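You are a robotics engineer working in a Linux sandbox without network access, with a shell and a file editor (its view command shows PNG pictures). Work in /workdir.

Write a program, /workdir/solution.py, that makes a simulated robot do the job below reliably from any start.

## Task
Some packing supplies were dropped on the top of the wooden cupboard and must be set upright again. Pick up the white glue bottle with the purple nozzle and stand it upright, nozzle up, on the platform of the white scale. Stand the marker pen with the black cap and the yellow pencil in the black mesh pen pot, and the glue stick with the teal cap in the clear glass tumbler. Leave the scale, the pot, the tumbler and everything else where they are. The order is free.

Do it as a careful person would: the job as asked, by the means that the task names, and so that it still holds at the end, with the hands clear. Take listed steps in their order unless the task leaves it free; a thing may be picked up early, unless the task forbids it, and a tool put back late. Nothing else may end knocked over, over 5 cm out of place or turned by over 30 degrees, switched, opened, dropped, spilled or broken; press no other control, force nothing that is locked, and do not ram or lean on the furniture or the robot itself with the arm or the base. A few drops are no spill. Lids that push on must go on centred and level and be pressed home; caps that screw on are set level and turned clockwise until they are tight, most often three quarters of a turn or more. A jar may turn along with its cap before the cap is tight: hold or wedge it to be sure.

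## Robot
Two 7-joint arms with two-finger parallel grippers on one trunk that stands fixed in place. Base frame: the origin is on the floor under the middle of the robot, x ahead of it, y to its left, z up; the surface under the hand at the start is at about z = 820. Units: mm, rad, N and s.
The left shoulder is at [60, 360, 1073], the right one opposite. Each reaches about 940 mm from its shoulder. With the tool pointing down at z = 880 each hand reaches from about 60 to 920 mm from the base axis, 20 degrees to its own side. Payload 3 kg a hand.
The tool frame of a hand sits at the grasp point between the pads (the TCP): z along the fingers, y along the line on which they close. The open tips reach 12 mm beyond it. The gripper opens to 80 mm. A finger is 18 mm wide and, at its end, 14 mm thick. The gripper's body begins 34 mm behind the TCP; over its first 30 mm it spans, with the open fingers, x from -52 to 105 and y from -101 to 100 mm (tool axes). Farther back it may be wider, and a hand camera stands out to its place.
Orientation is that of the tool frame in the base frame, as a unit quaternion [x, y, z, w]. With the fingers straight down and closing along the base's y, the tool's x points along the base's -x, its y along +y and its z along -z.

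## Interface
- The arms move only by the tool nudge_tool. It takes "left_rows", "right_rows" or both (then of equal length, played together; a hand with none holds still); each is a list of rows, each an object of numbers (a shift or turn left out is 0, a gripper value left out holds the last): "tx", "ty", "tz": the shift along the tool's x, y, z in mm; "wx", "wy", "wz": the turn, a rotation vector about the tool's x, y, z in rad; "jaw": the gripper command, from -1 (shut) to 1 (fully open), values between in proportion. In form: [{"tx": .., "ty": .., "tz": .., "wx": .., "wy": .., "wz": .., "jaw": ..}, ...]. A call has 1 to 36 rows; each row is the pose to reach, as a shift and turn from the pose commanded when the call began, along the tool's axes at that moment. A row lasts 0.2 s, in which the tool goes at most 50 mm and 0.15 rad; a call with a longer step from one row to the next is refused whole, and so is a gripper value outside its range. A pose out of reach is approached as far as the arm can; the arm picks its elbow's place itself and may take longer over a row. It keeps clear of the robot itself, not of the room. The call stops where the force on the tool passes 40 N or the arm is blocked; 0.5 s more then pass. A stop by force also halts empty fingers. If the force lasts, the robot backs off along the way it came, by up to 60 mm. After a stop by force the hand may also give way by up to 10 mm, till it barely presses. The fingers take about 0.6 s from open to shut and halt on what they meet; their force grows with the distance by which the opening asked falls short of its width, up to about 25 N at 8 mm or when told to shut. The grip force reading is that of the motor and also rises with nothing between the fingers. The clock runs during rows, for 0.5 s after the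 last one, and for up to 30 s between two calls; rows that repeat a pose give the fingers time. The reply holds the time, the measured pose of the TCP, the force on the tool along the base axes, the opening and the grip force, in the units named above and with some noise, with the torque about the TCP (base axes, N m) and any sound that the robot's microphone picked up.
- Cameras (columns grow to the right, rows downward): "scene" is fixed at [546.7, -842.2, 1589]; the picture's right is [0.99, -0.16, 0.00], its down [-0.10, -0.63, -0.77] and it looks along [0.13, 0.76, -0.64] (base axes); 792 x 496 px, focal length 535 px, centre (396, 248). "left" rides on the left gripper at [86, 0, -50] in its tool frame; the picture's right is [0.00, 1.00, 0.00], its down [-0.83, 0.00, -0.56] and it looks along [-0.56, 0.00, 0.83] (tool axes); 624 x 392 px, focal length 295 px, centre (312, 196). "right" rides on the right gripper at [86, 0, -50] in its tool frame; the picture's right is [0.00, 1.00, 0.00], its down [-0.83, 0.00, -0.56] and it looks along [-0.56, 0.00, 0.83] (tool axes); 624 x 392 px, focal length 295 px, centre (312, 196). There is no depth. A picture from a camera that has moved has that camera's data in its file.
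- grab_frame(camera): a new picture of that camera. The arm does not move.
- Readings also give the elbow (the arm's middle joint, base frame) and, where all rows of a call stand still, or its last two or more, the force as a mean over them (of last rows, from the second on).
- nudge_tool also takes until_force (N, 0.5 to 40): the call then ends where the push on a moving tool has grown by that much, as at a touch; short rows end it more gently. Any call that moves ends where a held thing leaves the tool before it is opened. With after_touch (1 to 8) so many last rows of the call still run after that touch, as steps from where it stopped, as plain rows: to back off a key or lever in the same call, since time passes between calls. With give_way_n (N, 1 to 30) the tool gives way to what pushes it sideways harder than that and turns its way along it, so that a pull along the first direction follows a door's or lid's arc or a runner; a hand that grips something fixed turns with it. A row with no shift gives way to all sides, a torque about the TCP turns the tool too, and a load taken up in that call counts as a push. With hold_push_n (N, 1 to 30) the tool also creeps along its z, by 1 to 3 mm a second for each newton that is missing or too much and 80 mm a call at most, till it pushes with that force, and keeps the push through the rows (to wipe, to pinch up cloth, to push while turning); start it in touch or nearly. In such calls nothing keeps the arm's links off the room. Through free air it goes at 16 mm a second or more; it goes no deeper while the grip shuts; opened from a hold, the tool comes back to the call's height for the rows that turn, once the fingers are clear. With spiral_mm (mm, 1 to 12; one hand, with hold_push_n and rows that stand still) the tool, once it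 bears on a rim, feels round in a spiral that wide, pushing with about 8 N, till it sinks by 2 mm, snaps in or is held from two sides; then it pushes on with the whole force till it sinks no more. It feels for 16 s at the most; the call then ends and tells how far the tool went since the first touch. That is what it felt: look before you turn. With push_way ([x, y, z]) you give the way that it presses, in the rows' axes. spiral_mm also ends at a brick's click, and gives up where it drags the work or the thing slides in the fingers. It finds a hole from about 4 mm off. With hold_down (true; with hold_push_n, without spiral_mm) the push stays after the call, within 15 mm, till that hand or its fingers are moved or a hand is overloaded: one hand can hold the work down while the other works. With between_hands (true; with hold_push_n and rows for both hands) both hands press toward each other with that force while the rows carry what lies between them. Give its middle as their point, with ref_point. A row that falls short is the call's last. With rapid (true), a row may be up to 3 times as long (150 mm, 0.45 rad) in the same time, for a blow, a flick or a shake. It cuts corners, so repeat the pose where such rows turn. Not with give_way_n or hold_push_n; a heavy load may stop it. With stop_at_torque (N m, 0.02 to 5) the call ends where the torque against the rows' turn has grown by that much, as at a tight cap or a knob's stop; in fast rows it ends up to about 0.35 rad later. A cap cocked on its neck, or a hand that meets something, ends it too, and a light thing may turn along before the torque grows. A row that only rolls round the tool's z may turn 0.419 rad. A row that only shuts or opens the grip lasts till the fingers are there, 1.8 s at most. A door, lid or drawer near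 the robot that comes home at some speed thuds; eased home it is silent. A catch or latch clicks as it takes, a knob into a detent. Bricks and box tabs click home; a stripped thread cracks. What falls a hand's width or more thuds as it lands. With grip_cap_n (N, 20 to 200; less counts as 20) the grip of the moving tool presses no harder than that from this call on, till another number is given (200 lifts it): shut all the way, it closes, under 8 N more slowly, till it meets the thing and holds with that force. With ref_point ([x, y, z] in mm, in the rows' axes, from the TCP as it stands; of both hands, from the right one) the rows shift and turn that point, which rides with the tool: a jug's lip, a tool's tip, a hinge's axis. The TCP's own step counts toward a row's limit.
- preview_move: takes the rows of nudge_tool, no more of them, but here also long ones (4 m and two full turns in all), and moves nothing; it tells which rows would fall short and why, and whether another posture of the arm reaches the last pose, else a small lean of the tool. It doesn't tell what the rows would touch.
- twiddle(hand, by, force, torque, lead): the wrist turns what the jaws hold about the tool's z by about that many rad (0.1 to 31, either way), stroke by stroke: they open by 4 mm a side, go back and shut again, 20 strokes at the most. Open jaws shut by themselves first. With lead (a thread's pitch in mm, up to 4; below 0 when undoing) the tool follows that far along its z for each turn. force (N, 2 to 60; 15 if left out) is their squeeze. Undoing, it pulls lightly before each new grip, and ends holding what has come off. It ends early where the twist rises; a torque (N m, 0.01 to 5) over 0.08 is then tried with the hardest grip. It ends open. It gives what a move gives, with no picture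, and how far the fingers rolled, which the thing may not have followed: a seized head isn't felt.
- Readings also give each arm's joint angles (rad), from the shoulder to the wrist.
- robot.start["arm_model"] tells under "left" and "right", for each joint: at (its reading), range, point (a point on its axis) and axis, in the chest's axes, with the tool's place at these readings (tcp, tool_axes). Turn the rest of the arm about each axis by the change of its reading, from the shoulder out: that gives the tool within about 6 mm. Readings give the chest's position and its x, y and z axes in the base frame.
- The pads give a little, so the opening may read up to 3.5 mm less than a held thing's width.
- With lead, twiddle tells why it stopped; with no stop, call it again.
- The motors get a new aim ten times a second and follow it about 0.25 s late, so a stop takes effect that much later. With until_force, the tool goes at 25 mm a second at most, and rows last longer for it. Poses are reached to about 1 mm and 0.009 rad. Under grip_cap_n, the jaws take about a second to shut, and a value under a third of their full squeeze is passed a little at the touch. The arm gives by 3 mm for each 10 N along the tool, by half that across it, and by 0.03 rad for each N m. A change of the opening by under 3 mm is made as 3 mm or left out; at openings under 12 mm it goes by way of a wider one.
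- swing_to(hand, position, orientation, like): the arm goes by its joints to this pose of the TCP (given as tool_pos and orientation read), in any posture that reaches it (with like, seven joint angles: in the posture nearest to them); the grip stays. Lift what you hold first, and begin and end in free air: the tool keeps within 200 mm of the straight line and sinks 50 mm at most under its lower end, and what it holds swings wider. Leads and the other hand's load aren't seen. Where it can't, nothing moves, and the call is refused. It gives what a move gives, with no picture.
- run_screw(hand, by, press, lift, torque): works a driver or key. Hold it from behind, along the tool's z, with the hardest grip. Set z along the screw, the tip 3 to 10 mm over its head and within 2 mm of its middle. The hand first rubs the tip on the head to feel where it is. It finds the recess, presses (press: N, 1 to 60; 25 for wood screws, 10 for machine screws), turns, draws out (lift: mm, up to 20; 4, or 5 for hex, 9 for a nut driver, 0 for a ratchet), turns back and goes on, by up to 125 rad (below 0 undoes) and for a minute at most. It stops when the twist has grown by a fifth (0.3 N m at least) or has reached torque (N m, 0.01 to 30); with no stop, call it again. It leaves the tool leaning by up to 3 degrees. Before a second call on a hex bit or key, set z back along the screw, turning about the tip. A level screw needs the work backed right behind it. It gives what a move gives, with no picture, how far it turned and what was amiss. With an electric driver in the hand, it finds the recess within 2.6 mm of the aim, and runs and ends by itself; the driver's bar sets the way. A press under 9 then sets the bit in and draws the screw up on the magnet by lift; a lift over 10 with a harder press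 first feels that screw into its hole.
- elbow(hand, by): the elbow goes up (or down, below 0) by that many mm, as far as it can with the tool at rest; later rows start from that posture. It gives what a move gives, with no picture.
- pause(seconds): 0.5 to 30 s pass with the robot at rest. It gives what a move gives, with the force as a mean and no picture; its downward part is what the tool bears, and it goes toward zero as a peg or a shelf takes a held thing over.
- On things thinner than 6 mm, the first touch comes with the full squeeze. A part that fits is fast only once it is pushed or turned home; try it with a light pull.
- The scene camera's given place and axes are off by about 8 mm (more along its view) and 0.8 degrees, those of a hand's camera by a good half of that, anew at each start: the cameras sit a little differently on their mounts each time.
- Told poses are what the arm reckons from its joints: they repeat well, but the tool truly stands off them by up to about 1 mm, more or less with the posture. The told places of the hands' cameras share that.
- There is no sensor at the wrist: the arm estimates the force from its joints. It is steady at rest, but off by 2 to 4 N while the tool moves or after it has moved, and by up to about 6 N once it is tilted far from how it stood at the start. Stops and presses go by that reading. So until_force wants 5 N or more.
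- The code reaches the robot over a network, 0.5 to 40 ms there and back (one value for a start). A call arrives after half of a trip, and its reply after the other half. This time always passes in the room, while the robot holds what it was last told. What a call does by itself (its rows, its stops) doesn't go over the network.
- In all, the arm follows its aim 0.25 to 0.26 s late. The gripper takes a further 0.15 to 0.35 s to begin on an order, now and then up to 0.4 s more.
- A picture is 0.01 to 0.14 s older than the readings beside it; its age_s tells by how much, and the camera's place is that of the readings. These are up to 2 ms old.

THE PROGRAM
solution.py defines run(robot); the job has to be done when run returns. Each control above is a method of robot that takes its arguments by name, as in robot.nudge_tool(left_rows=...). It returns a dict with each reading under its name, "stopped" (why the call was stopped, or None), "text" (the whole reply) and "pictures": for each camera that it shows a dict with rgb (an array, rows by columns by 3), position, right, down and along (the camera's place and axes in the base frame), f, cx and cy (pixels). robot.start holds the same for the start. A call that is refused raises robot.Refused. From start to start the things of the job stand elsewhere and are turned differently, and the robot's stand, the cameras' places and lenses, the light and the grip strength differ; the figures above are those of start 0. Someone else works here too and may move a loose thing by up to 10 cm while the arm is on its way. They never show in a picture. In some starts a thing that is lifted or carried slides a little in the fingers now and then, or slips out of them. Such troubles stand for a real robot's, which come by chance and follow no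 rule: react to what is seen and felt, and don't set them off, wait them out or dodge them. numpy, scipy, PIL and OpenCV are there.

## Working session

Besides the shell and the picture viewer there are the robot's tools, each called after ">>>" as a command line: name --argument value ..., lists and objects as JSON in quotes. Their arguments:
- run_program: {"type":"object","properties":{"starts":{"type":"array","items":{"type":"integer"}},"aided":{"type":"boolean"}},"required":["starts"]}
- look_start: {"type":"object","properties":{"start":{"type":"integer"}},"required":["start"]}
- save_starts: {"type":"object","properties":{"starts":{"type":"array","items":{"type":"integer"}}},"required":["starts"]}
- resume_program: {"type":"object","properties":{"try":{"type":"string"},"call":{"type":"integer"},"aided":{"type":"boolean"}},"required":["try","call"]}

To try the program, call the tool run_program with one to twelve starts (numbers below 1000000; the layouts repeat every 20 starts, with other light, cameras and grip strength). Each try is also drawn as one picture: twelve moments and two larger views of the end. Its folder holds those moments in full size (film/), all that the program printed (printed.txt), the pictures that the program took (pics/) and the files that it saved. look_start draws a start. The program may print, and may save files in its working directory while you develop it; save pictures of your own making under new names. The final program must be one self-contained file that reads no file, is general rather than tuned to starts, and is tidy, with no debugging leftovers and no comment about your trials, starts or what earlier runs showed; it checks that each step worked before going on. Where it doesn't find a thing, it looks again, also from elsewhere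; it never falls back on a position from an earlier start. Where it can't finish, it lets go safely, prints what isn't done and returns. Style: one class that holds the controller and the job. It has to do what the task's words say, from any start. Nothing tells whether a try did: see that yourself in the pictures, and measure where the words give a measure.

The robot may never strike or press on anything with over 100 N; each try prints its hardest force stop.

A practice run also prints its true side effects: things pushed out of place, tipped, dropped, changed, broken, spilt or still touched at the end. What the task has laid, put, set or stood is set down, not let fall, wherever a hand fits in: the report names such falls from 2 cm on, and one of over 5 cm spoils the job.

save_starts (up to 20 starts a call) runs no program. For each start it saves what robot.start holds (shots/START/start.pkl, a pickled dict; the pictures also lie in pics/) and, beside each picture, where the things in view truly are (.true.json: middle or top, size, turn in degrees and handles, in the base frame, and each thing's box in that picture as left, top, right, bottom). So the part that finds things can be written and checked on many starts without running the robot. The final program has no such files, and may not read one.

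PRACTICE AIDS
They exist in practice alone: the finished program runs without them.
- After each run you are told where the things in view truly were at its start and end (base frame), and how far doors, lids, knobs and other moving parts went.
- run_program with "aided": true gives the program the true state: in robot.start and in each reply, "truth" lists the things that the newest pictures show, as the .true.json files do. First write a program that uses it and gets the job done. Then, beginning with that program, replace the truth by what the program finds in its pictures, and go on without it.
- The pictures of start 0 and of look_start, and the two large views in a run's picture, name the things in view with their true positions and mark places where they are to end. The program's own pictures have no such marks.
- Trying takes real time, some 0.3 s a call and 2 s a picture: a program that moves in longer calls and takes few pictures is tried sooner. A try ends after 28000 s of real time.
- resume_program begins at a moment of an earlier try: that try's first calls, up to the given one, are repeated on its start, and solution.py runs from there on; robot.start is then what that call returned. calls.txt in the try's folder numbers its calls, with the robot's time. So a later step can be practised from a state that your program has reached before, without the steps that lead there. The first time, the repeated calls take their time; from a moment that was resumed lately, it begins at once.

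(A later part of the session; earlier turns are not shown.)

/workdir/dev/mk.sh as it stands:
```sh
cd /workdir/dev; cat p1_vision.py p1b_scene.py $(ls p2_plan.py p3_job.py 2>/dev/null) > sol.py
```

```bash
cd /workdir/dev; cat p3_job.py | tail -n +261; cat debug.py
```

```text
        return True

    def check_grip(self, views):
        """Finds how the held thing sits in the fingers."""
        tool = self.tool(self.held.hand)
        pose, quality = fit_held(SHAPES[self.held.name], self.held_pose(), tool, views)
        if quality > 0.4:
            self.held.grasp = Record(pose=np.linalg.inv(pose) @ tool, width=self.held.grasp.width, cost=0.0)

    def check_home(self, name, views):
        """Tells whether a home stands where it stood. If these views show it elsewhere, it is looked at anew."""
        known = self.world.poses[name]
        place, outline = known[:3, 3], solid(name, known)
        views = [view for view in self.past_held(views) if share_shown(view, outline) > 0.6 and tilt_of(unit(view.place - place)) < 65]
        if views:
            pose, quality = find(self.world, name, views, *np.add.outer(place[:2], (-115, 115)))
            if quality > SURE[name] and length(pose[:3, 3] - place) > 12:
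                self.locate(name, views + self.look(pose[:3, 3] + LOOKS[1], pose[:3, 3]), place)
                return False
        return True

    # Taking and setting down

    def approach(self, name, option, trusting):
        """Brings the open fingers near a thing. Gives the option as corrected by sight, or None if it won't do any more.

        When trusting, it goes on even though the hand's own camera doesn't make the thing out."""
        hand, self.aimed = option.hand, option.tool
        self.set_jaws(hand, 80)
        self.enter(hand, shifted(option.tool, option.empty[1]), option.entry)
        for back in (40, 25):
            found = self.locate(name, self.snap(hand), option.thing[:3, 3]) or trusting
            fresh = corrected(self.world, name, option)
            if not found or not fresh:
                self.move(hand, shifted(option.tool, option.empty[1]))
                self.relocate(name, self.snap(hand))
                return None
            if back == 40 or fresh.opening != option.opening:
                self.set_jaws(hand, fresh.opening)
            option = fresh
            self.feel(hand, shifted(option.tool, -back * option.tool[:3, 2]))
        return option

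    def take(self, name, option, trusting):
        """Picks a thing up; tells whether it was where the plan had it."""
        hand, option = option.hand, self.approach(name, option, trusting)
        if not option:
            return False
        if name == "pencil" and option.thing[2, 3] < self.world.z + 6:
            self.feel(hand, shifted(option.tool, 4 * UP))
            if self.glide({hand: shifted(option.tool, -3 * UP)}, 0.5, until_force=5):
                self.glide({hand: shifted(self.tool(hand), 1.5 * UP)})
        else:
            self.feel(hand, option.tool)
        self.set_jaws(hand, 0)
        del self.world.poses[name]
        if not -6 < self.width(hand) - option.grasp.width < 4 or self.width(hand) < 2:
            raise RuntimeError(f"the fingers missed the {name}")
        self.held = Record(hand=hand, name=name, grasp=lifted(name, option))
        self.feel(hand, shifted(option.tool, option.loaded), 14)
        return True

    def plan_put(self, home, pose):
        """How to set the held thing down: at home or not, near that pose if it can be; else on any free spot."""
        hand, name, grasp, options = self.held.hand, self.held.name, self.held.grasp, {}
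        if pose is not None:
            poses, bias, rise = goal_poses(self.world, name) if home else (rolled(SHAPES[name], pose), 0.0, SETTING)
            bias = bias + np.minimum(length(poses[:, :3, 3] - pose[:3, 3]) / 10 + 5 * length(poses[:, :3, 0] - pose[:3, 0]), 4)
            options = options_for(self.world, hand, name, poses[None], [grasp], rise, bias, tries=40)
        if not options:
            spare, bias = spare_poses(self.world, name)
            home, options = False, options_for(self.world, hand, name, spare, [grasp], SETTING, bias)
        if not options:
            raise RuntimeError(f"there is no way to set the {name} down")
        return home, min(options.values(), key=lambda option: option.cost)

    def line_up(self, home, pose):
        """Brings the held thing over its place, and the other hand's camera to see both."""
        hand, name, checked = self.held.hand, self.held.name, False
        for looks in range(7):
            home, option = self.plan_put(home, pose)
            pose, self.aimed = option.thing, option.tool
            if self.enter(hand, shifted(option.tool, option.loaded[1]), option.entry) and checked:
                return home, option
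            self.watch(option)
            views = self.snap(*HANDS)
            self.check_grip(views)
            checked = not home or looks > 3 or self.check_home(HOMES[name], views)
        raise RuntimeError(f"the place for the {name} keeps changing")

    def lower(self, home, option):
        """Lowers the held thing till it rests; tells whether it may be let go there."""
        hand, name, tilt = self.held.hand, self.held.name, tilt_of(option.thing[:3, 2])
        touched = (self.glide({hand: shifted(option.tool, 7 * UP)}, 5, until_force=9)
                   or self.glide({hand: shifted(option.tool, (-2 if abs(tilt - 90) < 10 else -14) * UP)}, 0.8, until_force=5))
        if self.tool(hand)[2, 3] > option.tool[2, 3] + 25:
            return False
        views = self.snap(*HANDS)
        self.check_grip(views)
        if home and not self.check_home(HOMES[name], views) and not is_home(self.world, name, self.held_pose()):
            return False
        pose = self.held_pose()
        rests = lowest(SHAPES[name], pose) < floor_under(self.world, pose) + (25 if touched and SHAPES[name].round else 9)
        true = pose[:3, 2] @ option.thing[:3, 2] > math.cos(math.radians(7 if tilt < 5 else 12))
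        return rests and true and (not home or is_home(self.world, name, pose))

    def put(self, home, pose):
        """Sets the held thing down, at its home or on a free spot, and sees where it has come to rest."""
        hand, name = self.held.hand, self.held.name
        for _ in range(3):
            home, option = self.line_up(home, pose)
            if self.lower(home, option):
                break
            pose = option.thing
            self.move(hand, shifted(option.tool, option.loaded[1]), 15)
        else:
            raise RuntimeError(f"the {name} does not come to rest")
        self.world.poses[name], self.last_seen[name], self.held = self.held_pose(), self.held_pose()[:3, 3], None
        self.set_jaws(hand, option.opening)
        self.move(hand, shifted(self.tool(hand), option.empty), 15)
        self.aimed = None
        self.relocate(name, self.snap(*HANDS))

    # The job

    def withdraw(self):
        """Takes hands that are among the things up and out."""
        for hand in HANDS:
            if self.tool(hand)[2, 3] < self.world.z + 170:
                if not self.holds(hand):
                    self.set_jaws(hand, min(self.width(hand) + 10, 80))
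                self.glide({hand: shifted(self.tool(hand), 80 * (UP if self.holds(hand) else -self.tool(hand)[:3, 2]))}, 15)

    def let_go(self):
        """Lowers the held thing over the freest spot nearby, till it touches, and lets it go."""
        hand, name, tool = self.held.hand, self.held.name, self.tool(self.held.hand)
        drop = (lowest(SHAPES[name], self.held_pose()) - self.world.z) * UP
        sides = level_grid(0, 30, (-150, 91), (-150, 151)).reshape(-1, 3)
        ways = along_way(tool, np.stack([sides, sides - drop + 12 * UP], 1))
        gap = clearance(self.world_for(hand), placed(ways, self.load(hand)), True).min(0)
        inset = self.held_pose()[0, 3] + sides[:, 0] - self.world.x[0] - SHAPES[name].half
        self.glide({hand: shifted(tool, sides[np.argmax(np.minimum(np.minimum(gap, inset), 30) - 0.05 * length(sides))])}, 15)
        self.glide({hand: shifted(self.tool(hand), -drop - 5 * UP)}, 15, until_force=6)
        self.last_seen[name], self.held = self.held_pose()[:3, 3], None
        self.set_jaws(hand, min(self.width(hand) + 20, 80))
        self.glide({hand: shifted(self.tool(hand), -80 * self.tool(hand)[:3, 2])}, 15)

    def back_off(self):
        """After a failed step: notes the pose it aimed at, and gets the hands clear and empty."""
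        if self.aimed is not None:
            self.world.failed.append(self.aimed)
        for step in (self.withdraw, lambda: self.held and self.put(False, None), lambda: self.held and self.let_go()):
            with suppress(*self.troubles):
                step()
        self.aimed = None

    def plan(self, name):
        """The next move for a thing. Where room is short it looks closer, and then makes do with less margin."""
        for caution in CAUTIONS:
            self.world.caution = caution
            plan = plan_move(self.world, name)
            if (plan is None or plan.take.cost > CRAMPED) and self.inspect(self.world.poses[name][:3, 3]):
                plan = plan_move(self.world, name)
            if plan is None and self.inspect(self.world.poses[HOMES[name]][:3, 3]):
                plan = plan_move(self.world, name)
            if plan:
                return plan
        return None

    def deliver(self, name):
        """Brings a thing home, by as many moves as it takes."""
        misses = 0
        for _ in range(12):
            try:
                for needed in (HOMES[name], name):
                    if needed not in self.world.poses:
                        self.relocate(needed)
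                if is_home(self.world, name):
                    return
                plan = self.plan(name)
                if plan is None:
                    return
                misses = 0 if self.take(name, plan.take, misses > 1) else misses + 1
                if misses > 1:
                    self.world.failed.append(plan.take.tool)
                if self.held:
                    self.put(plan.home, plan.put.thing)
            except self.troubles as trouble:
                print(f"Trouble with the {name}: {trouble}.")
                self.back_off()
                if isinstance(trouble, LookupError):
                    return

    def review(self):
        """Looks once more at each home and at what belongs there."""
        for home in dict.fromkeys(HOMES.values()):
            with suppress(*self.troubles):
                place = self.last_seen[home] + 50 * UP
                views = [view for offset in LOOKS[:2] for view in self.look(place + offset, place)]
                for name in [home] + [name for name in HOMES if HOMES[name] == home]:
                    self.relocate(name, views)

    def run(self):
        self.survey()
        names = list(HOMES)
        if "glue bottle" in self.world.poses and tilt_of(self.world.poses["glue bottle"][:3, 2]) < 75:
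            names.sort(key=lambda name: name != "glue bottle")
        for _ in range(2):
            for name in names:
                self.deliver(name)
            self.review()
            if all(is_home(self.world, name) for name in names):
                break
        for hand in HANDS:
            with suppress(*self.troubles):
                self.park(hand)
        for name in names:
            if not is_home(self.world, name):
                print(f"Not done: the {name} is not in its place at the {HOMES[name]}.")


def run(robot):
    Job(robot).run()
"""dev wrapper: logs steps (vs truth when aided) to log.txt, views to views.pkl"""
import time,pickle,traceback,numpy as np,sol as M
from scipy.spatial.transform import Rotation as Rot
np.set_printoptions(precision=1,suppress=True,linewidth=220)
NAMES={'glue stick':'glue stick','glue bottle':'craft glue bottle','marker':'marker pen','pencil':'pencil','scale':'kitchen scale','pen pot':'pen pot','tumbler':'tumbler'}
def d(o):
    g=o.grasp; return f"{o.hand[0]} s{g.pose[2,3]:.0f} phi{M.tilt_of(-g.pose[:3,2]):.0f} w{g.width:.0f}/{o.opening:.0f} g{g.cost:.1f} [t{M.tilt_of(-o.tool[:3,2]):.0f} cam{'v' if o.tool[2,0]<-.05 else '^'} c{o.cost:.1f}] @{o.thing[:3,3]}"
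class Spy:
    def __init__(s,robot,log):
        s.r=robot; s.start=robot.start; s.Refused=robot.Refused; s.log=log; s.n=0; s.truth={}; s.t=0; s.fresh=set(); s.pic=None; s.J=None; s.rel=None
        s.note(robot.start)
    def note(s,r):
        s.fresh=set()
        for t in r.get('truth') or []:
            o=s.truth.get(t['name']); s.truth[t['name']]=t; s.fresh.add(t['name'])
            if o and 'centre' in t and 'centre' in o and s.J:
                dd=np.array(t['centre'])-o['centre']; h=s.J.held and NAMES[s.J.held.name]==t['name']
                if not h and (np.abs(dd).max()>1.5 or abs(t.get('tilt',0)-o.get('tilt',0))>2) and 'card' not in t['name']: s.log(f"   TRUE {t['name']} moved {dd} to {t['centre']} tilt {t.get('tilt')}")
                if h:
                    hand=s.J.held.hand
                    if hand+'_tool_pos' in r:
                        rel=Rot.from_quat(r[hand+'_orientation']).inv().apply(np.array(t['centre'])-r[hand+'_tool_pos'])
                        if s.rel is None or np.abs(rel-s.rel).max()>2.5: s.log(f"   INHAND {rel} w{r[hand+'_width']} g{r[hand+'_grip_force']} z{t['centre'][2]}"); s.rel=rel
        if s.J and not s.J.held: s.rel=None
        s.t=r.get('t',s.t)
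    def __getattr__(s,name):
        def f(**k):
            s.n+=1
            try: r=getattr(s.r,name)(**k)
            except s.Refused as e:
                s.log(f"   REFUSED {name} {e} {k if name=='swing_to' else ''} from {s.J.world.postures}".replace('\n',' ')); raise
            s.note(r)
            if name=='grab_frame': s.pic=r['pictures'][k['camera']]
            h=k.get('hand') or ('left' if 'left_rows' in k else 'right')
            if r.get('stopped'): s.log(f"   stop[{name}] {r['stopped'][24:200]} F{r[h+'_contact_force']} z{r[h+'_tool_pos'][2]}")
            for l in r['text'].split('\n'):
                if any(w in l for w in('short','sound','heard','out of reach','microphone')): s.log('   TEXT '+l[:160])
            if name=='swing_to':
                e=np.abs(np.array(r[h+'_joint angles'])-k['like']).max()
                if e>0.15: s.log(f'   swing posture off {e:.2f}')
            return r
        return f
def run(robot,body=None):
    f=open('log.txt','w'); t0=time.time(); store=open('views.pkl','wb'); count=[0]
    def log(x): f.write(f'{spy.n:3d} {spy.t:4.0f}s {x}\n'); f.flush()
    spy=Spy(robot,log); J=M.Job(spy); J.log=log; J.spy=spy; spy.J=J
    def wrap(obj,name,after=None,before=None):
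        g=getattr(obj,name)
        def w(*a,**k):
            if before: before(*a,**k)
            t=time.time(); r=g(*a,**k)
            if after: after(r,time.time()-t,*a,**k)
            return r
        setattr(obj,name,w)
    def err(name,P):
        t=spy.truth.get(NAMES[name])
        if not t: return ''
        return f" err{P[:3,3][:3 if name in M.SHAPES else 2]-t['centre'][:3 if name in M.SHAPES else 2]} tt{t['tilt']}"
    def mv(r,dt,pic,hand):
        r.id=count[0]; count[0]+=1; r.pic=pic
    wrap(M,'make_view',mv)
    def sn(r,dt,*h):
        for v in r:
            pickle.dump(('view',v.id,dict(pic=v.pic,hand=v.hand,robot=v.robot,mount=J.mounts[v.hand],cast=J.casts.get(v.hand),truth=dict(spy.truth),n=spy.n)),store)
        store.flush()
    wrap(J,'snap',sn)
    def light(): return M.Record(**{k:(dict(v) if k in('poses','postures') else v) for k,v in vars(J.world).items() if k!='clutter'})
    def fd(r,dt,world,name,views,x,y):
        ids=[v.id for v in views]; P,q=r
        log(f" find {name} v{ids if len(ids)<5 else len(ids)} q{q:.2f} {P[:3,3]} t{M.tilt_of(P[:3,2]):.0f}{err(name,P)} ({dt:.1f}s)")
        pickle.dump(('find',spy.n,dict(world=light(),name=name,ids=ids,x=x,y=y,result=r,held=J.held and (J.held.name,J.held_pose()))),store)
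    wrap(M,'find',fd)
    pre={}
    def cg0(views): pre['p']=J.held_pose(); pickle.dump(('grip',spy.n,dict(held=J.held,tool=J.tool(J.held.hand),ids=[v.id for v in views])),store)
    def cg(r,dt,views):
        P=J.held_pose(); a=np.degrees(np.arccos(np.clip(P[:3,2]@pre['p'][:3,2],-1,1)))
        q=M.fit(M.SHAPES[J.held.name],P,views,M.loose(1e-3,1e-5),True,(3,))[1]
        log(f" grip v{[v.id for v in views]} ok=True q{q:.2f} moved{(P-pre['p'])[:3,3]} {a:.1f}deg tilt{M.tilt_of(P[:3,2]):.0f}{err(J.held.name,P)} w{J.width(J.held.hand)} ({dt:.1f}s)")
    wrap(J,'check_grip',cg,cg0)
    def pm(r,dt,world,name):
        log(f"PLAN {name} c{world.caution:.0f}: "+('NONE' if r is None else f"{d(r.take)} -> {'HOME' if r.home else 'stage'} {d(r.put)}")+f' ({dt:.1f}s)')
        pickle.dump(('plan',spy.n,dict(world=light(),name=name)),store)
    wrap(M,'plan_move',pm)
    wrap(J,'plan_put',lambda r,dt,*a: log(f" put {'HOME' if r[0] else 'stage'} {d(r[1])} ({dt:.1f}s)"))
    def rt(r,dt,world,hand,goal,load,carrying,spread,stride):
        if r is None or len(r)>2 or dt>1.5: log(f"  route {hand} {r and len(r)} ({dt:.1f}s)")
        if r is None: pickle.dump(('route',spy.n,dict(world=light(),other=world.other,args=(hand,goal,load,carrying,spread,stride))),store)
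    wrap(M,'route',rt)
    wrap(J,'aim',lambda r,dt,w,hand,places,costs,t: None if r else log(f'  aim {hand} failed {t}'))
    def wa(r,dt,o):
        h=M.OTHER[J.held.hand]; c=(J.tool(h)@J.world.arms[h].camera)[:3,3]-o.thing[:3,3]; log(f"  watch d{M.length(c):.0f} el{90-M.tilt_of(M.unit(c)):.0f} side{abs(M.unit(c)@o.tool[:3,1]):.2f} ({dt:.1f}s)")
    wrap(J,'watch',wa)
    wrap(J,'let_go',None,lambda: log('LET GO'))
    wrap(J,'take',lambda r,dt,name,o,t: log(f' take -> {r} w{J.width(o.hand)} F{J.readings[o.hand+"_contact_force"]}'))
    wrap(J,'lower',lambda r,dt,home,o: log(f' lower -> {r} dz{J.tool(o.hand)[2,3]-o.tool[2,3]:.1f}'))
    wrap(J,'review',None,lambda: log('REVIEW'))
    wrap(J,'learn_room',lambda r,dt,v: log(f'room z{J.world.z:.1f} {np.array(J.world.x)} {np.array(J.world.y)} ({dt:.0f}s)'))
    cams={}
    def lc(r,dt,views,afresh=False): cams.update({v.id:(v.place,v.axes) for v in views}); pickle.dump(('clutter',spy.n,dict(world=light(),held=np.packbits(J.world.clutter<=0),shape=J.world.clutter.shape,cams=cams,casts=J.casts)),store)
    wrap(J,'learn_clutter',lc)
    wrap(J,'back_off',None,lambda: log('BACK OFF '+traceback.format_exc().strip().split('\n')[-1][:150]))
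    try: (body or M.Job.run)(J)
    except Exception: log(traceback.format_exc()); print('CRASH',traceback.format_exc()[-300:])
    import resource; log(f'end real {time.time()-t0:.0f}s cpu {time.process_time():.0f} rss {resource.getrusage(0).ru_maxrss//1024}'); store.close()
```

```bash
cd /workdir/dev; sh mk.sh; (timeout 500 python fake.py L1 > o1.txt 2>&1 &) ; timeout 500 python fake.py L16 2>&1 | tail -5; sleep 5; tail -5 o1.txt; free -m; df -h /workdir | tail -1
```

```text
L16 ok 85s aim l [965. 288. 870.] |  stick:l11sc-10 |  stick:r2H | bottle:r11s | bottle:r2H | marker:l2s | marker:r4H | pencil:r3H
L1 ok 47s  stick:l2s |  stick:r3H | bottle:r7H | marker:l3H | pencil:r3H
               total        used        free      shared  buff/cache   available
Mem:            3984         349        3313          13         546        3635
Swap:              0           0           0
/dev/vda        252G  5.0G   77G   7% /
```

>>> run_program --starts '[70,76,60,65,68,73,75,74,69,71,72,63]' --aided true

```text
start 70: the program ran to its end; ended at 494 s after 261 calls; force stops 0; side effects: none; picture: runs/015_start70/film.png
truly, at the start (base frame, mm): craft glue bottle middle [722.0, -379.0, 905.0], turned 2.0 degrees; kitchen scale pan top [714.0, 300.0, 838.0], turned -90.0 degrees; glue stick middle [630.0, 692.0, 868.0], turned -41.0 degrees; tumbler middle [718.0, -315.0, 866.0], turned -22.0 degrees; pencil middle [717.0, 40.0, 824.0], turned 0.0 degrees; pen pot middle [752.0, -173.0, 869.0], turned -166.0 degrees; marker pen middle [632.0, 554.0, 829.0], turned 22.0 degrees; kitchen scale tare button middle [610.0, 245.0, 839.0], slid to -0.0 (shut 0.0, open 2.0); dispatch card middle [626.0, -90.0, 821.0], turned -85.0 degrees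; kitchen scale middle [696.0, 300.0, 829.0], turned -90.0 degrees; dispatch card middle [616.0, 70.0, 821.0], turned -90.0 degrees
truly, at the end (base frame, mm): craft glue bottle middle [715.0, 303.0, 925.0], turned -39.0 degrees; kitchen scale pan top [714.0, 300.0, 838.0], turned -90.0 degrees; glue stick middle [718.0, -310.0, 880.0], turned -133.0 degrees; tumbler middle [718.0, -315.0, 866.0], turned -22.0 degrees; pencil middle [766.0, -183.0, 895.0], turned 117.0 degrees; pen pot middle [752.0, -173.0, 869.0], turned -166.0 degrees; marker pen middle [749.0, -180.0, 886.0], turned -66.0 degrees; ball of twine middle [719.0, -474.0, 855.0], turned 0.0 degrees; lid middle [876.0, -460.0, 1030.0], turned 0.0 degrees; kitchen scale tare button middle [610.0, 245.0, 839.0], slid to -0.0 (shut 0.0, open 2.0); kitchen scale middle [696.0, 300.0, 829.0], turned -90.0 degrees; desk fan vanes middle [801.0, 770.0, 1085.0], turned to 0.0 degrees (shut 0.0, open 180.0)
truly, parts that move: kitchen scale tare button slides from 0 (shut) to 2 (open) mm: -0 at the start, -0 to -0 on the way, -0 at the end; desk fan vanes turns from 0 (shut) to 180 (open) degrees: 0 at the start, 0 to 0 on the way, 0 at the end; desk fan speed dial turns from 0 (shut) to 120 (open) degrees: 0 at the start, 0 to 0 on the way, 0 at the end; top packing cupboard drawer slides from 0 (shut) to 348 (open) mm: 0 at the start, 0 to 0 on the way, 0 at the end

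start 76: the program ran to its end; ended at 576 s after 326 calls; force stops 0; side effects: none; picture: runs/015_start76/film.png
truly, at the start (base frame, mm): craft glue bottle middle [718.0, -559.0, 841.0], turned 2.0 degrees; kitchen scale pan top [714.0, 50.0, 838.0], turned -90.0 degrees; glue stick middle [965.0, 288.0, 868.0], turned -107.0 degrees; tumbler middle [627.0, -542.0, 866.0], turned 91.0 degrees; pencil middle [717.0, -210.0, 824.0], turned 0.0 degrees; pen pot middle [780.0, -475.0, 869.0], turned 73.0 degrees; marker pen middle [642.0, 348.0, 829.0], turned 65.0 degrees; dispatch card middle [626.0, -340.0, 821.0], turned -85.0 degrees; dispatch card middle [616.0, -180.0, 821.0], turned -90.0 degrees; kitchen scale tare button middle [610.0, -5.0, 839.0], slid to -0.0 (shut 0.0, open 2.0)
truly, at the end (base frame, mm): craft glue bottle middle [713.0, 49.0, 925.0], turned -109.0 degrees; kitchen scale pan top [714.0, 50.0, 838.0], turned -90.0 degrees; glue stick middle [626.0, -543.0, 880.0], turned 135.0 degrees; tumbler middle [627.0, -542.0, 866.0], turned 91.0 degrees; pencil middle [795.0, -466.0, 895.0], turned -122.0 degrees; pen pot middle [780.0, -475.0, 869.0], turned 74.0 degrees; marker pen middle [785.0, -459.0, 890.0], turned 70.0 degrees; desk fan vanes middle [801.0, 520.0, 1085.0], turned to 0.0 degrees (shut 0.0, open 180.0); dispatch card middle [626.0, -340.0, 821.0], turned -85.0 degrees; desk fan middle [841.0, 531.0, 1019.0], turned -75.0 degrees
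truly, parts that move: kitchen scale tare button slides from 0 (shut) to 2 (open) mm: -0 at the start, -0 to -0 on the way, -0 at the end; desk fan vanes turns from 0 (shut) to 180 (open) degrees: 0 at the start, 0 to 0 on the way, 0 at the end; desk fan speed dial turns from 0 (shut) to 120 (open) degrees: 0 at the start, 0 to 0 on the way, 0 at the end; top packing cupboard drawer slides from 0 (shut) to 348 (open) mm: 0 at the start, 0 to 0 on the way, 0 at the end

start 60: the program ran to its end; ended at 570 s after 314 calls; force stops 0; side effects: none; picture: runs/015_start60/film.png
truly, at the start (base frame, mm): craft glue bottle middle [706.0, -343.0, 841.0], turned 11.0 degrees; kitchen scale pan top [714.0, 250.0, 838.0], turned -90.0 degrees; glue stick middle [795.0, 545.0, 868.0], turned 78.0 degrees; tumbler middle [779.0, -358.0, 866.0], turned -104.0 degrees; pencil middle [717.0, -10.0, 824.0], turned 0.0 degrees; pen pot middle [852.0, -245.0, 869.0], turned 160.0 degrees; marker pen middle [780.0, 466.0, 829.0], turned 178.0 degrees; dispatch card middle [626.0, -140.0, 821.0], turned -85.0 degrees; kitchen scale tare button middle [610.0, 195.0, 839.0], slid to -0.0 (shut 0.0, open 2.0); kitchen scale middle [696.0, 250.0, 829.0], turned -90.0 degrees; dispatch card middle [616.0, 20.0, 821.0], turned -90.0 degrees
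truly, at the end (base frame, mm): craft glue bottle middle [715.0, 250.0, 925.0], turned -62.0 degrees; kitchen scale pan top [714.0, 250.0, 838.0], turned -90.0 degrees; glue stick middle [780.0, -357.0, 880.0], turned -143.0 degrees; tumbler middle [779.0, -358.0, 866.0], turned -104.0 degrees; pencil middle [872.0, -245.0, 897.0], turned -142.0 degrees; pen pot middle [852.0, -245.0, 869.0], turned 160.0 degrees; marker pen middle [865.0, -235.0, 890.0], turned 43.0 degrees; ball of twine middle [719.0, -524.0, 855.0], turned 0.0 degrees; lid middle [876.0, -510.0, 1030.0], turned 0.0 degrees; kitchen scale tare button middle [610.0, 195.0, 839.0], slid to -0.0 (shut 0.0, open 2.0)
truly, parts that move: kitchen scale tare button slides from 0 (shut) to 2 (open) mm: -0 at the start, -0 to -0 on the way, -0 at the end; desk fan vanes turns from 0 (shut) to 180 (open) degrees: 0 at the start, 0 to 0 on the way, 0 at the end; desk fan speed dial turns from 0 (shut) to 120 (open) degrees: 0 at the start, 0 to 0 on the way, 0 at the end; top packing cupboard drawer slides from 0 (shut) to 348 (open) mm: 0 at the start, 0 to 0 on the way, 0 at the end; right packing cupboard door turns from 0 (shut) to 108 (open) degrees: 0 at the start, 0 to 0 on the way, 0 at the end

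start 65: the program ran to its end; ended at 513 s after 278 calls; force stops 0; side effects: none; picture: runs/015_start65/film.png
truly, at the start (base frame, mm): craft glue bottle middle [770.0, -398.0, 841.0], turned -4.0 degrees; kitchen scale pan top [764.0, 200.0, 838.0], turned -90.0 degrees; glue stick middle [926.0, 257.0, 868.0], turned -37.0 degrees; tumbler middle [950.0, -390.0, 866.0], turned 65.0 degrees; pencil middle [767.0, -60.0, 824.0], turned 0.0 degrees; pen pot middle [836.0, -346.0, 869.0], turned -118.0 degrees; marker pen middle [641.0, 553.0, 829.0], turned -145.0 degrees; kitchen scale tare button middle [660.0, 145.0, 839.0], slid to -0.0 (shut 0.0, open 2.0); dispatch card middle [676.0, -190.0, 821.0], turned -85.0 degrees; kitchen scale middle [746.0, 200.0, 829.0], turned -90.0 degrees; dispatch card middle [666.0, -30.0, 821.0], turned -90.0 degrees; rubber stamp middle [826.0, 0.0, 859.0], turned -90.0 degrees
truly, at the end (base frame, mm): craft glue bottle middle [763.0, 199.0, 925.0], turned -82.0 degrees; kitchen scale pan top [764.0, 200.0, 838.0], turned -90.0 degrees; glue stick middle [949.0, -389.0, 880.0], turned -83.0 degrees; tumbler middle [950.0, -390.0, 866.0], turned 65.0 degrees; pencil middle [852.0, -341.0, 895.0], turned -135.0 degrees; pen pot middle [836.0, -346.0, 869.0], turned -119.0 degrees; marker pen middle [842.0, -332.0, 890.0], turned 52.0 degrees; desk fan vanes middle [851.0, 670.0, 1085.0], turned to 0.0 degrees (shut 0.0, open 180.0); ball of twine middle [769.0, -574.0, 855.0], turned 0.0 degrees
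truly, parts that move: kitchen scale tare button slides from 0 (shut) to 2 (open) mm: -0 at the start, -0 to -0 on the way, -0 at the end; desk fan vanes turns from 0 (shut) to 180 (open) degrees: 0 at the start, 0 to 0 on the way, 0 at the end; desk fan speed dial turns from 0 (shut) to 120 (open) degrees: 0 at the start, 0 to 0 on the way, 0 at the end; top packing cupboard drawer slides from 0 (shut) to 348 (open) mm: 0 at the start, 0 to 0 on the way, 0 at the end; right packing cupboard door turns from 0 (shut) to 108 (open) degrees: 0 at the start, 0 to 0 on the way, 0 at the end; left packing cupboard door turns from 0 (shut) to 108 (open) degrees: 0 at the start, 0 to 0 on the way, 0 at the end

start 68: the program ran to its end; ended at 569 s after 309 calls; force stops 0; side effects: none; picture: runs/015_start68/film.png
truly, at the start (base frame, mm): craft glue bottle middle [746.0, -308.0, 841.0], turned -25.0 degrees; kitchen scale pan top [714.0, 300.0, 838.0], turned -90.0 degrees; glue stick middle [773.0, 466.0, 868.0], turned -89.0 degrees; tumbler middle [678.0, -276.0, 866.0], turned -40.0 degrees; pencil middle [717.0, 40.0, 824.0], turned 0.0 degrees; pen pot middle [840.0, -228.0, 869.0], turned 123.0 degrees; marker pen middle [624.0, 460.0, 829.0], turned 7.0 degrees; kitchen scale tare button middle [610.0, 245.0, 839.0], slid to -0.0 (shut 0.0, open 2.0); kitchen scale middle [696.0, 300.0, 829.0], turned -90.0 degrees; dispatch card middle [616.0, 70.0, 821.0], turned -90.0 degrees; dispatch card middle [626.0, -90.0, 821.0], turned -85.0 degrees; rubber stamp middle [776.0, 100.0, 859.0], turned -90.0 degrees; ball of twine middle [719.0, -474.0, 855.0], turned 0.0 degrees; lid middle [876.0, -460.0, 1030.0], turned 0.0 degrees
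truly, at the end (base frame, mm): craft glue bottle middle [712.0, 301.0, 925.0], turned -28.0 degrees; kitchen scale pan top [714.0, 300.0, 838.0], turned -90.0 degrees; glue stick middle [677.0, -276.0, 880.0], turned -159.0 degrees; tumbler middle [678.0, -276.0, 866.0], turned -40.0 degrees; pencil middle [837.0, -209.0, 897.0], turned -123.0 degrees; pen pot middle [840.0, -228.0, 869.0], turned 123.0 degrees; marker pen middle [845.0, -224.0, 885.0], turned 57.0 degrees; ball of twine middle [719.0, -474.0, 855.0], turned 0.0 degrees; lid middle [876.0, -460.0, 1030.0], turned 0.0 degrees; kitchen scale tare button middle [610.0, 245.0, 839.0], slid to -0.0 (shut 0.0, open 2.0); kitchen scale middle [696.0, 300.0, 829.0], turned -90.0 degrees; desk fan vanes middle [801.0, 770.0, 1085.0], turned to 0.0 degrees (shut 0.0, open 180.0)
truly, parts that move: kitchen scale tare button slides from 0 (shut) to 2 (open) mm: -0 at the start, -0 to -0 on the way, -0 at the end; desk fan vanes turns from 0 (shut) to 180 (open) degrees: 0 at the start, 0 to 0 on the way, 0 at the end; desk fan speed dial turns from 0 (shut) to 120 (open) degrees: 0 at the start, 0 to 0 on the way, 0 at the end
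Trouble with the glue bottle: the right hand did not get there: stopped in row 8 (right hand): the held thing left the tool; the commanded pose is now the measured one.
Trouble with the marker: the marker slipped out of the fingers.

start 73: the program ran to its end; ended at 600 s after 331 calls; force stops 0; side effects: none; picture: runs/015_start73/film.png
truly, at the start (base frame, mm): craft glue bottle middle [716.0, -456.0, 841.0], turned 10.0 degrees; kitchen scale pan top [714.0, 150.0, 838.0], turned -90.0 degrees; glue stick middle [582.0, 446.0, 868.0], turned -73.0 degrees; tumbler middle [767.0, -402.0, 866.0], turned -112.0 degrees; pencil middle [717.0, -110.0, 824.0], turned 0.0 degrees; pen pot middle [940.0, -332.0, 869.0], turned -40.0 degrees; marker pen middle [612.0, 387.0, 829.0], turned -164.0 degrees; kitchen scale tare button middle [610.0, 95.0, 839.0], slid to -0.0 (shut 0.0, open 2.0); kitchen scale middle [696.0, 150.0, 829.0], turned -90.0 degrees; dispatch card middle [626.0, -240.0, 821.0], turned -85.0 degrees; dispatch card middle [616.0, -80.0, 821.0], turned -90.0 degrees; rubber stamp middle [776.0, -50.0, 859.0], turned -90.0 degrees
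truly, at the end (base frame, mm): craft glue bottle middle [711.0, 149.0, 925.0], turned -25.0 degrees; kitchen scale pan top [714.0, 150.0, 838.0], turned -90.0 degrees; glue stick middle [767.0, -402.0, 880.0], turned 152.0 degrees; tumbler middle [767.0, -402.0, 866.0], turned -112.0 degrees; pencil middle [957.0, -327.0, 896.0], turned -131.0 degrees; pen pot middle [940.0, -332.0, 869.0], turned -40.0 degrees; marker pen middle [936.0, -330.0, 892.0], turned 145.0 degrees; desk fan vanes middle [801.0, 620.0, 1085.0], turned to 0.0 degrees (shut 0.0, open 180.0); ball of twine middle [719.0, -624.0, 855.0], turned 0.0 degrees; lid middle [876.0, -610.0, 1030.0], turned 0.0 degrees; dispatch card middle [626.0, -241.0, 821.0], turned -85.0 degrees
truly, parts that move: kitchen scale tare button slides from 0 (shut) to 2 (open) mm: -0 at the start, -0 to -0 on the way, -0 at the end; desk fan vanes turns from 0 (shut) to 180 (open) degrees: 0 at the start, 0 to 0 on the way, 0 at the end; desk fan speed dial turns from 0 (shut) to 120 (open) degrees: 0 at the start, 0 to 0 on the way, 0 at the end; top packing cupboard drawer slides from 0 (shut) to 348 (open) mm: 0 at the start, 0 to 0 on the way, 0 at the end; left packing cupboard door turns from 0 (shut) to 108 (open) degrees: 0 at the start, 0 to 0 on the way, 0 at the end
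Trouble with the marker: the marker slipped out of the fingers.

start 75: the program ran to its end; ended at 532 s after 287 calls; force stops 0; side effects: none; picture: runs/015_start75/film.png
truly, at the start (base frame, mm): craft glue bottle middle [718.0, -459.0, 841.0], turned 2.0 degrees; kitchen scale pan top [714.0, 150.0, 838.0], turned -90.0 degrees; glue stick middle [844.0, 225.0, 868.0], turned -97.0 degrees; tumbler middle [777.0, -417.0, 866.0], turned -79.0 degrees; pencil middle [717.0, -110.0, 824.0], turned 0.0 degrees; pen pot middle [939.0, -397.0, 869.0], turned -173.0 degrees; marker pen middle [608.0, 566.0, 829.0], turned -158.0 degrees; kitchen scale tare button middle [610.0, 95.0, 839.0], slid to -0.0 (shut 0.0, open 2.0); kitchen scale middle [696.0, 150.0, 829.0], turned -90.0 degrees; dispatch card middle [616.0, -80.0, 821.0], turned -90.0 degrees; dispatch card middle [626.0, -240.0, 821.0], turned -85.0 degrees; rubber stamp middle [776.0, -50.0, 859.0], turned -90.0 degrees; lid middle [876.0, -610.0, 1030.0], turned 0.0 degrees
truly, at the end (base frame, mm): craft glue bottle middle [715.0, 151.0, 925.0], turned -91.0 degrees; kitchen scale pan top [714.0, 150.0, 838.0], turned -90.0 degrees; glue stick middle [776.0, -417.0, 880.0], turned -67.0 degrees; tumbler middle [777.0, -417.0, 866.0], turned -79.0 degrees; pencil middle [946.0, -413.0, 895.0], turned 137.0 degrees; pen pot middle [939.0, -397.0, 869.0], turned -173.0 degrees; marker pen middle [952.0, -401.0, 888.0], turned -25.0 degrees; desk fan vanes middle [801.0, 620.0, 1085.0], turned to 0.0 degrees (shut 0.0, open 180.0); ball of twine middle [719.0, -624.0, 855.0], turned 0.0 degrees; lid middle [876.0, -610.0, 1030.0], turned 0.0 degrees; dispatch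 card middle [626.0, -240.0, 820.0], turned -85.0 degrees; desk fan speed dial middle [773.0, 613.0, 867.0], turned to 0.0 degrees (shut 0.0, open 120.0)
truly, parts that move: kitchen scale tare button slides from 0 (shut) to 2 (open) mm: -0 at the start, -0 to -0 on the way, -0 at the end; desk fan vanes turns from 0 (shut) to 180 (open) degrees: 0 at the start, 0 to 0 on the way, 0 at the end; desk fan speed dial turns from 0 (shut) to 120 (open) degrees: 0 at the start, 0 to 0 on the way, 0 at the end; top packing cupboard drawer slides from 0 (shut) to 348 (open) mm: 0 at the start, 0 to 0 on the way, 0 at the end; right packing cupboard door turns from 0 (shut) to 108 (open) degrees: 0 at the start, 0 to 0 on the way, 0 at the end; left packing cupboard door turns from 0 (shut) to 108 (open) degrees: 0 at the start, 0 to 0 on the way, 0 at the end

start 74: the program ran to its end; ended at 535 s after 284 calls; force stops 0; side effects: none; picture: runs/015_start74/film.png
truly, at the start (base frame, mm): craft glue bottle middle [718.0, -359.0, 841.0], turned 2.0 degrees; kitchen scale pan top [714.0, 250.0, 838.0], turned -90.0 degrees; glue stick middle [966.0, 374.0, 868.0], turned 57.0 degrees; tumbler middle [789.0, -321.0, 866.0], turned -15.0 degrees; pencil middle [717.0, -10.0, 824.0], turned 0.0 degrees; pen pot middle [820.0, -192.0, 869.0], turned 64.0 degrees; marker pen middle [620.0, 507.0, 829.0], turned 142.0 degrees; kitchen scale tare button middle [610.0, 195.0, 839.0], slid to -0.0 (shut 0.0, open 2.0); kitchen scale middle [696.0, 250.0, 829.0], turned -90.0 degrees; dispatch card middle [616.0, 20.0, 821.0], turned -90.0 degrees; dispatch card middle [626.0, -140.0, 821.0], turned -85.0 degrees; lid middle [876.0, -510.0,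 1030.0], turned 0.0 degrees; rubber stamp middle [776.0, 50.0, 859.0], turned -90.0 degrees; ball of twine middle [719.0, -524.0, 855.0], turned 0.0 degrees
truly, at the end (base frame, mm): craft glue bottle middle [714.0, 249.0, 925.0], turned -15.0 degrees; kitchen scale pan top [714.0, 250.0, 838.0], turned -90.0 degrees; glue stick middle [789.0, -321.0, 880.0], turned 90.0 degrees; tumbler middle [789.0, -321.0, 866.0], turned -15.0 degrees; pencil middle [825.0, -173.0, 896.0], turned -139.0 degrees; pen pot middle [820.0, -192.0, 869.0], turned 64.0 degrees; marker pen middle [834.0, -185.0, 890.0], turned 32.0 degrees; ball of twine middle [719.0, -524.0, 855.0], turned 0.0 degrees; desk fan vanes middle [801.0, 720.0, 1085.0], turned to 0.0 degrees (shut 0.0, open 180.0); lid middle [876.0, -510.0, 1030.0], turned 0.0 degrees; kitchen scale tare button middle [610.0, 195.0, 839.0], slid to -0.0 (shut 0.0, open 2.0)
truly, parts that move: kitchen scale tare button slides from 0 (shut) to 2 (open) mm: -0 at the start, -0 to -0 on the way, -0 at the end; desk fan vanes turns from 0 (shut) to 180 (open) degrees: 0 at the start, 0 to 0 on the way, 0 at the end; desk fan speed dial turns from 0 (shut) to 120 (open) degrees: 0 at the start, 0 to 0 on the way, 0 at the end; top packing cupboard drawer slides from 0 (shut) to 348 (open) mm: 0 at the start, 0 to 0 on the way, 0 at the end; right packing cupboard door turns from 0 (shut) to 108 (open) degrees: 0 at the start, 0 to 0 on the way, 0 at the end
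Trouble with the pencil: the pencil slipped out of the fingers.

start 69: the program ran to its end; ended at 460 s after 250 calls; force stops 0; side effects: none; picture: runs/015_start69/film.png
truly, at the start (base frame, mm): craft glue bottle middle [768.0, -307.0, 841.0], turned 3.0 degrees; kitchen scale pan top [764.0, 300.0, 838.0], turned -90.0 degrees; glue stick middle [897.0, 593.0, 868.0], turned 71.0 degrees; tumbler middle [961.0, -271.0, 866.0], turned 74.0 degrees; pencil middle [767.0, 40.0, 824.0], turned 0.0 degrees; pen pot middle [765.0, -164.0, 869.0], turned 89.0 degrees; marker pen middle [805.0, 470.0, 829.0], turned -176.0 degrees; dispatch card middle [676.0, -90.0, 821.0], turned -85.0 degrees; kitchen scale tare button middle [660.0, 245.0, 839.0], slid to -0.0 (shut 0.0, open 2.0); kitchen scale middle [746.0, 300.0, 829.0], turned -90.0 degrees; dispatch card middle [666.0, 70.0, 821.0], turned -90.0 degrees
truly, at the end (base frame, mm): craft glue bottle middle [764.0, 298.0, 925.0], turned -22.0 degrees; kitchen scale pan top [764.0, 300.0, 838.0], turned -90.0 degrees; glue stick middle [956.0, -270.0, 880.0], turned -143.0 degrees; tumbler middle [961.0, -271.0, 866.0], turned 74.0 degrees; pencil middle [761.0, -181.0, 895.0], turned 98.0 degrees; pen pot middle [765.0, -165.0, 869.0], turned 89.0 degrees; marker pen middle [771.0, -179.0, 890.0], turned -71.0 degrees; ball of twine middle [769.0, -474.0, 855.0], turned 0.0 degrees; kitchen scale tare button middle [660.0, 245.0, 839.0], slid to -0.0 (shut 0.0, open 2.0)
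truly, parts that move: kitchen scale tare button slides from 0 (shut) to 2 (open) mm: -0 at the start, -0 to -0 on the way, -0 at the end; desk fan vanes turns from 0 (shut) to 180 (open) degrees: 0 at the start, 0 to 0 on the way, 0 at the end; desk fan speed dial turns from 0 (shut) to 120 (open) degrees: 0 at the start, 0 to 0 on the way, 0 at the end; top packing cupboard drawer slides from 0 (shut) to 348 (open) mm: 0 at the start, 0 to 0 on the way, 0 at the end; right packing cupboard door turns from 0 (shut) to 108 (open) degrees: 0 at the start, 0 to 0 on the way, 0 at the end

start 71: the program ran to its end; ended at 461 s after 247 calls; force stops 0; side effects: none; picture: runs/015_start71/film.png
truly, at the start (base frame, mm): craft glue bottle middle [720.0, -292.0, 895.0], turned 5.0 degrees; kitchen scale pan top [714.0, 350.0, 838.0], turned -90.0 degrees; glue stick middle [793.0, 493.0, 868.0], turned -103.0 degrees; tumbler middle [714.0, -218.0, 866.0], turned 130.0 degrees; pencil middle [717.0, 90.0, 824.0], turned 0.0 degrees; pen pot middle [838.0, -226.0, 869.0], turned -107.0 degrees; marker pen middle [549.0, 442.0, 829.0], turned -90.0 degrees; kitchen scale tare button middle [610.0, 295.0, 839.0], slid to -0.0 (shut 0.0, open 2.0); dispatch card middle [626.0, -40.0, 821.0], turned -85.0 degrees; dispatch card middle [616.0, 120.0, 821.0], turned -90.0 degrees; kitchen scale middle [696.0, 350.0, 829.0], turned -90.0 degrees; rubber stamp middle [776.0, 150.0, 859.0], turned -90.0 degrees
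truly, at the end (base frame, mm): craft glue bottle middle [713.0, 350.0, 925.0], turned -10.0 degrees; kitchen scale pan top [714.0, 350.0, 838.0], turned -90.0 degrees; glue stick middle [713.0, -218.0, 880.0], turned -130.0 degrees; tumbler middle [714.0, -218.0, 866.0], turned 130.0 degrees; pencil middle [841.0, -208.0, 896.0], turned -133.0 degrees; pen pot middle [838.0, -226.0, 869.0], turned -107.0 degrees; marker pen middle [852.0, -216.0, 890.0], turned 43.0 degrees; kitchen scale tare button middle [610.0, 295.0, 839.0], slid to -0.0 (shut 0.0, open 2.0); ball of twine middle [719.0, -424.0, 855.0], turned 0.0 degrees; kitchen scale middle [696.0, 350.0, 829.0], turned -90.0 degrees; lid middle [876.0, -410.0, 1030.0], turned 0.0 degrees
truly, parts that move: kitchen scale tare button slides from 0 (shut) to 2 (open) mm: -0 at the start, -0 to -0 on the way, -0 at the end; desk fan vanes turns from 0 (shut) to 180 (open) degrees: 0 at the start, 0 to 0 on the way, 0 at the end; desk fan speed dial turns from 0 (shut) to 120 (open) degrees: 0 at the start, 0 to 0 on the way, 0 at the end; top packing cupboard drawer slides from 0 (shut) to 348 (open) mm: 0 at the start, 0 to 0 on the way, 0 at the end

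start 72: the program ran to its end; ended at 453 s after 247 calls; force stops 0; side effects: none; picture: runs/015_start72/film.png
truly, at the start (base frame, mm): craft glue bottle middle [734.0, -424.0, 906.0], turned -9.0 degrees; kitchen scale pan top [714.0, 250.0, 838.0], turned -90.0 degrees; glue stick middle [666.0, 460.0, 868.0], turned -99.0 degrees; tumbler middle [727.0, -361.0, 866.0], turned 134.0 degrees; pencil middle [717.0, -10.0, 824.0], turned 0.0 degrees; pen pot middle [865.0, -187.0, 869.0], turned 76.0 degrees; marker pen middle [562.0, 471.0, 829.0], turned -105.0 degrees; dispatch card middle [626.0, -140.0, 821.0], turned -85.0 degrees; kitchen scale tare button middle [610.0, 195.0, 839.0], slid to -0.0 (shut 0.0, open 2.0); dispatch card middle [616.0, 20.0, 821.0], turned -90.0 degrees; kitchen scale middle [696.0, 250.0, 829.0], turned -90.0 degrees; lid middle [876.0, -510.0, 1030.0], turned 0.0 degrees; ball of twine middle [719.0, -524.0, 855.0], turned 0.0 degrees; ink pad middle [826.0, -70.0, 828.0], turned -90.0 degrees
truly, at the end (base frame, mm): craft glue bottle middle [715.0, 251.0, 925.0], turned 20.0 degrees; kitchen scale pan top [714.0, 250.0, 838.0], turned -90.0 degrees; glue stick middle [728.0, -361.0, 880.0], turned -115.0 degrees; tumbler middle [727.0, -361.0, 866.0], turned 134.0 degrees; pencil middle [866.0, -170.0, 895.0], turned -117.0 degrees; pen pot middle [865.0, -187.0, 869.0], turned 76.0 degrees; marker pen middle [879.0, -175.0, 890.0], turned 49.0 degrees; ball of twine middle [719.0, -524.0, 855.0], turned 0.0 degrees; desk fan vanes middle [801.0, 720.0, 1085.0], turned to 0.0 degrees (shut 0.0, open 180.0); lid middle [876.0, -510.0, 1030.0], turned 0.0 degrees; kitchen scale tare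 button middle [610.0, 195.0, 839.0], slid to -0.0 (shut 0.0, open 2.0)
truly, parts that move: kitchen scale tare button slides from 0 (shut) to 2 (open) mm: -0 at the start, -0 to -0 on the way, -0 at the end; desk fan vanes turns from 0 (shut) to 180 (open) degrees: 0 at the start, 0 to 0 on the way, 0 at the end; desk fan speed dial turns from 0 (shut) to 120 (open) degrees: 0 at the start, 0 to 0 on the way, 0 at the end; left packing cupboard door turns from 0 (shut) to 108 (open) degrees: 0 at the start, 0 to 0 on the way, 0 at the end

start 63: the program ran to its end; ended at 564 s after 311 calls; force stops 0; side effects: none; picture: runs/015_start63/film.png
truly, at the start (base frame, mm): craft glue bottle middle [818.0, -259.0, 841.0], turned 2.0 degrees; kitchen scale pan top [814.0, 350.0, 838.0], turned -90.0 degrees; glue stick middle [902.0, 507.0, 868.0], turned -60.0 degrees; tumbler middle [960.0, -265.0, 866.0], turned -60.0 degrees; pencil middle [817.0, 90.0, 824.0], turned 0.0 degrees; pen pot middle [862.0, -153.0, 869.0], turned 86.0 degrees; marker pen middle [700.0, 511.0, 829.0], turned 27.0 degrees; dispatch card middle [726.0, -40.0, 821.0], turned -85.0 degrees; kitchen scale tare button middle [710.0, 295.0, 839.0], slid to -0.0 (shut 0.0, open 2.0)
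truly, at the end (base frame, mm): craft glue bottle middle [815.0, 351.0, 925.0], turned -25.0 degrees; kitchen scale pan top [814.0, 350.0, 838.0], turned -90.0 degrees; glue stick middle [959.0, -266.0, 880.0], turned -105.0 degrees; tumbler middle [960.0, -265.0, 866.0], turned -60.0 degrees; pencil middle [878.0, -156.0, 895.0], turned -173.0 degrees; pen pot middle [862.0, -153.0, 869.0], turned 86.0 degrees; marker pen middle [870.0, -140.0, 890.0], turned 57.0 degrees; kitchen scale tare button middle [710.0, 295.0, 839.0], slid to -0.0 (shut 0.0, open 2.0)
truly, parts that move: kitchen scale tare button slides from 0 (shut) to 2 (open) mm: -0 at the start, -0 to -0 on the way, -0 at the end; desk fan vanes turns from 0 (shut) to 180 (open) degrees: 0 at the start, 0 to 0 on the way, 0 at the end; desk fan speed dial turns from 0 (shut) to 120 (open) degrees: 0 at the start, 0 to 0 on the way, 0 at the end
```

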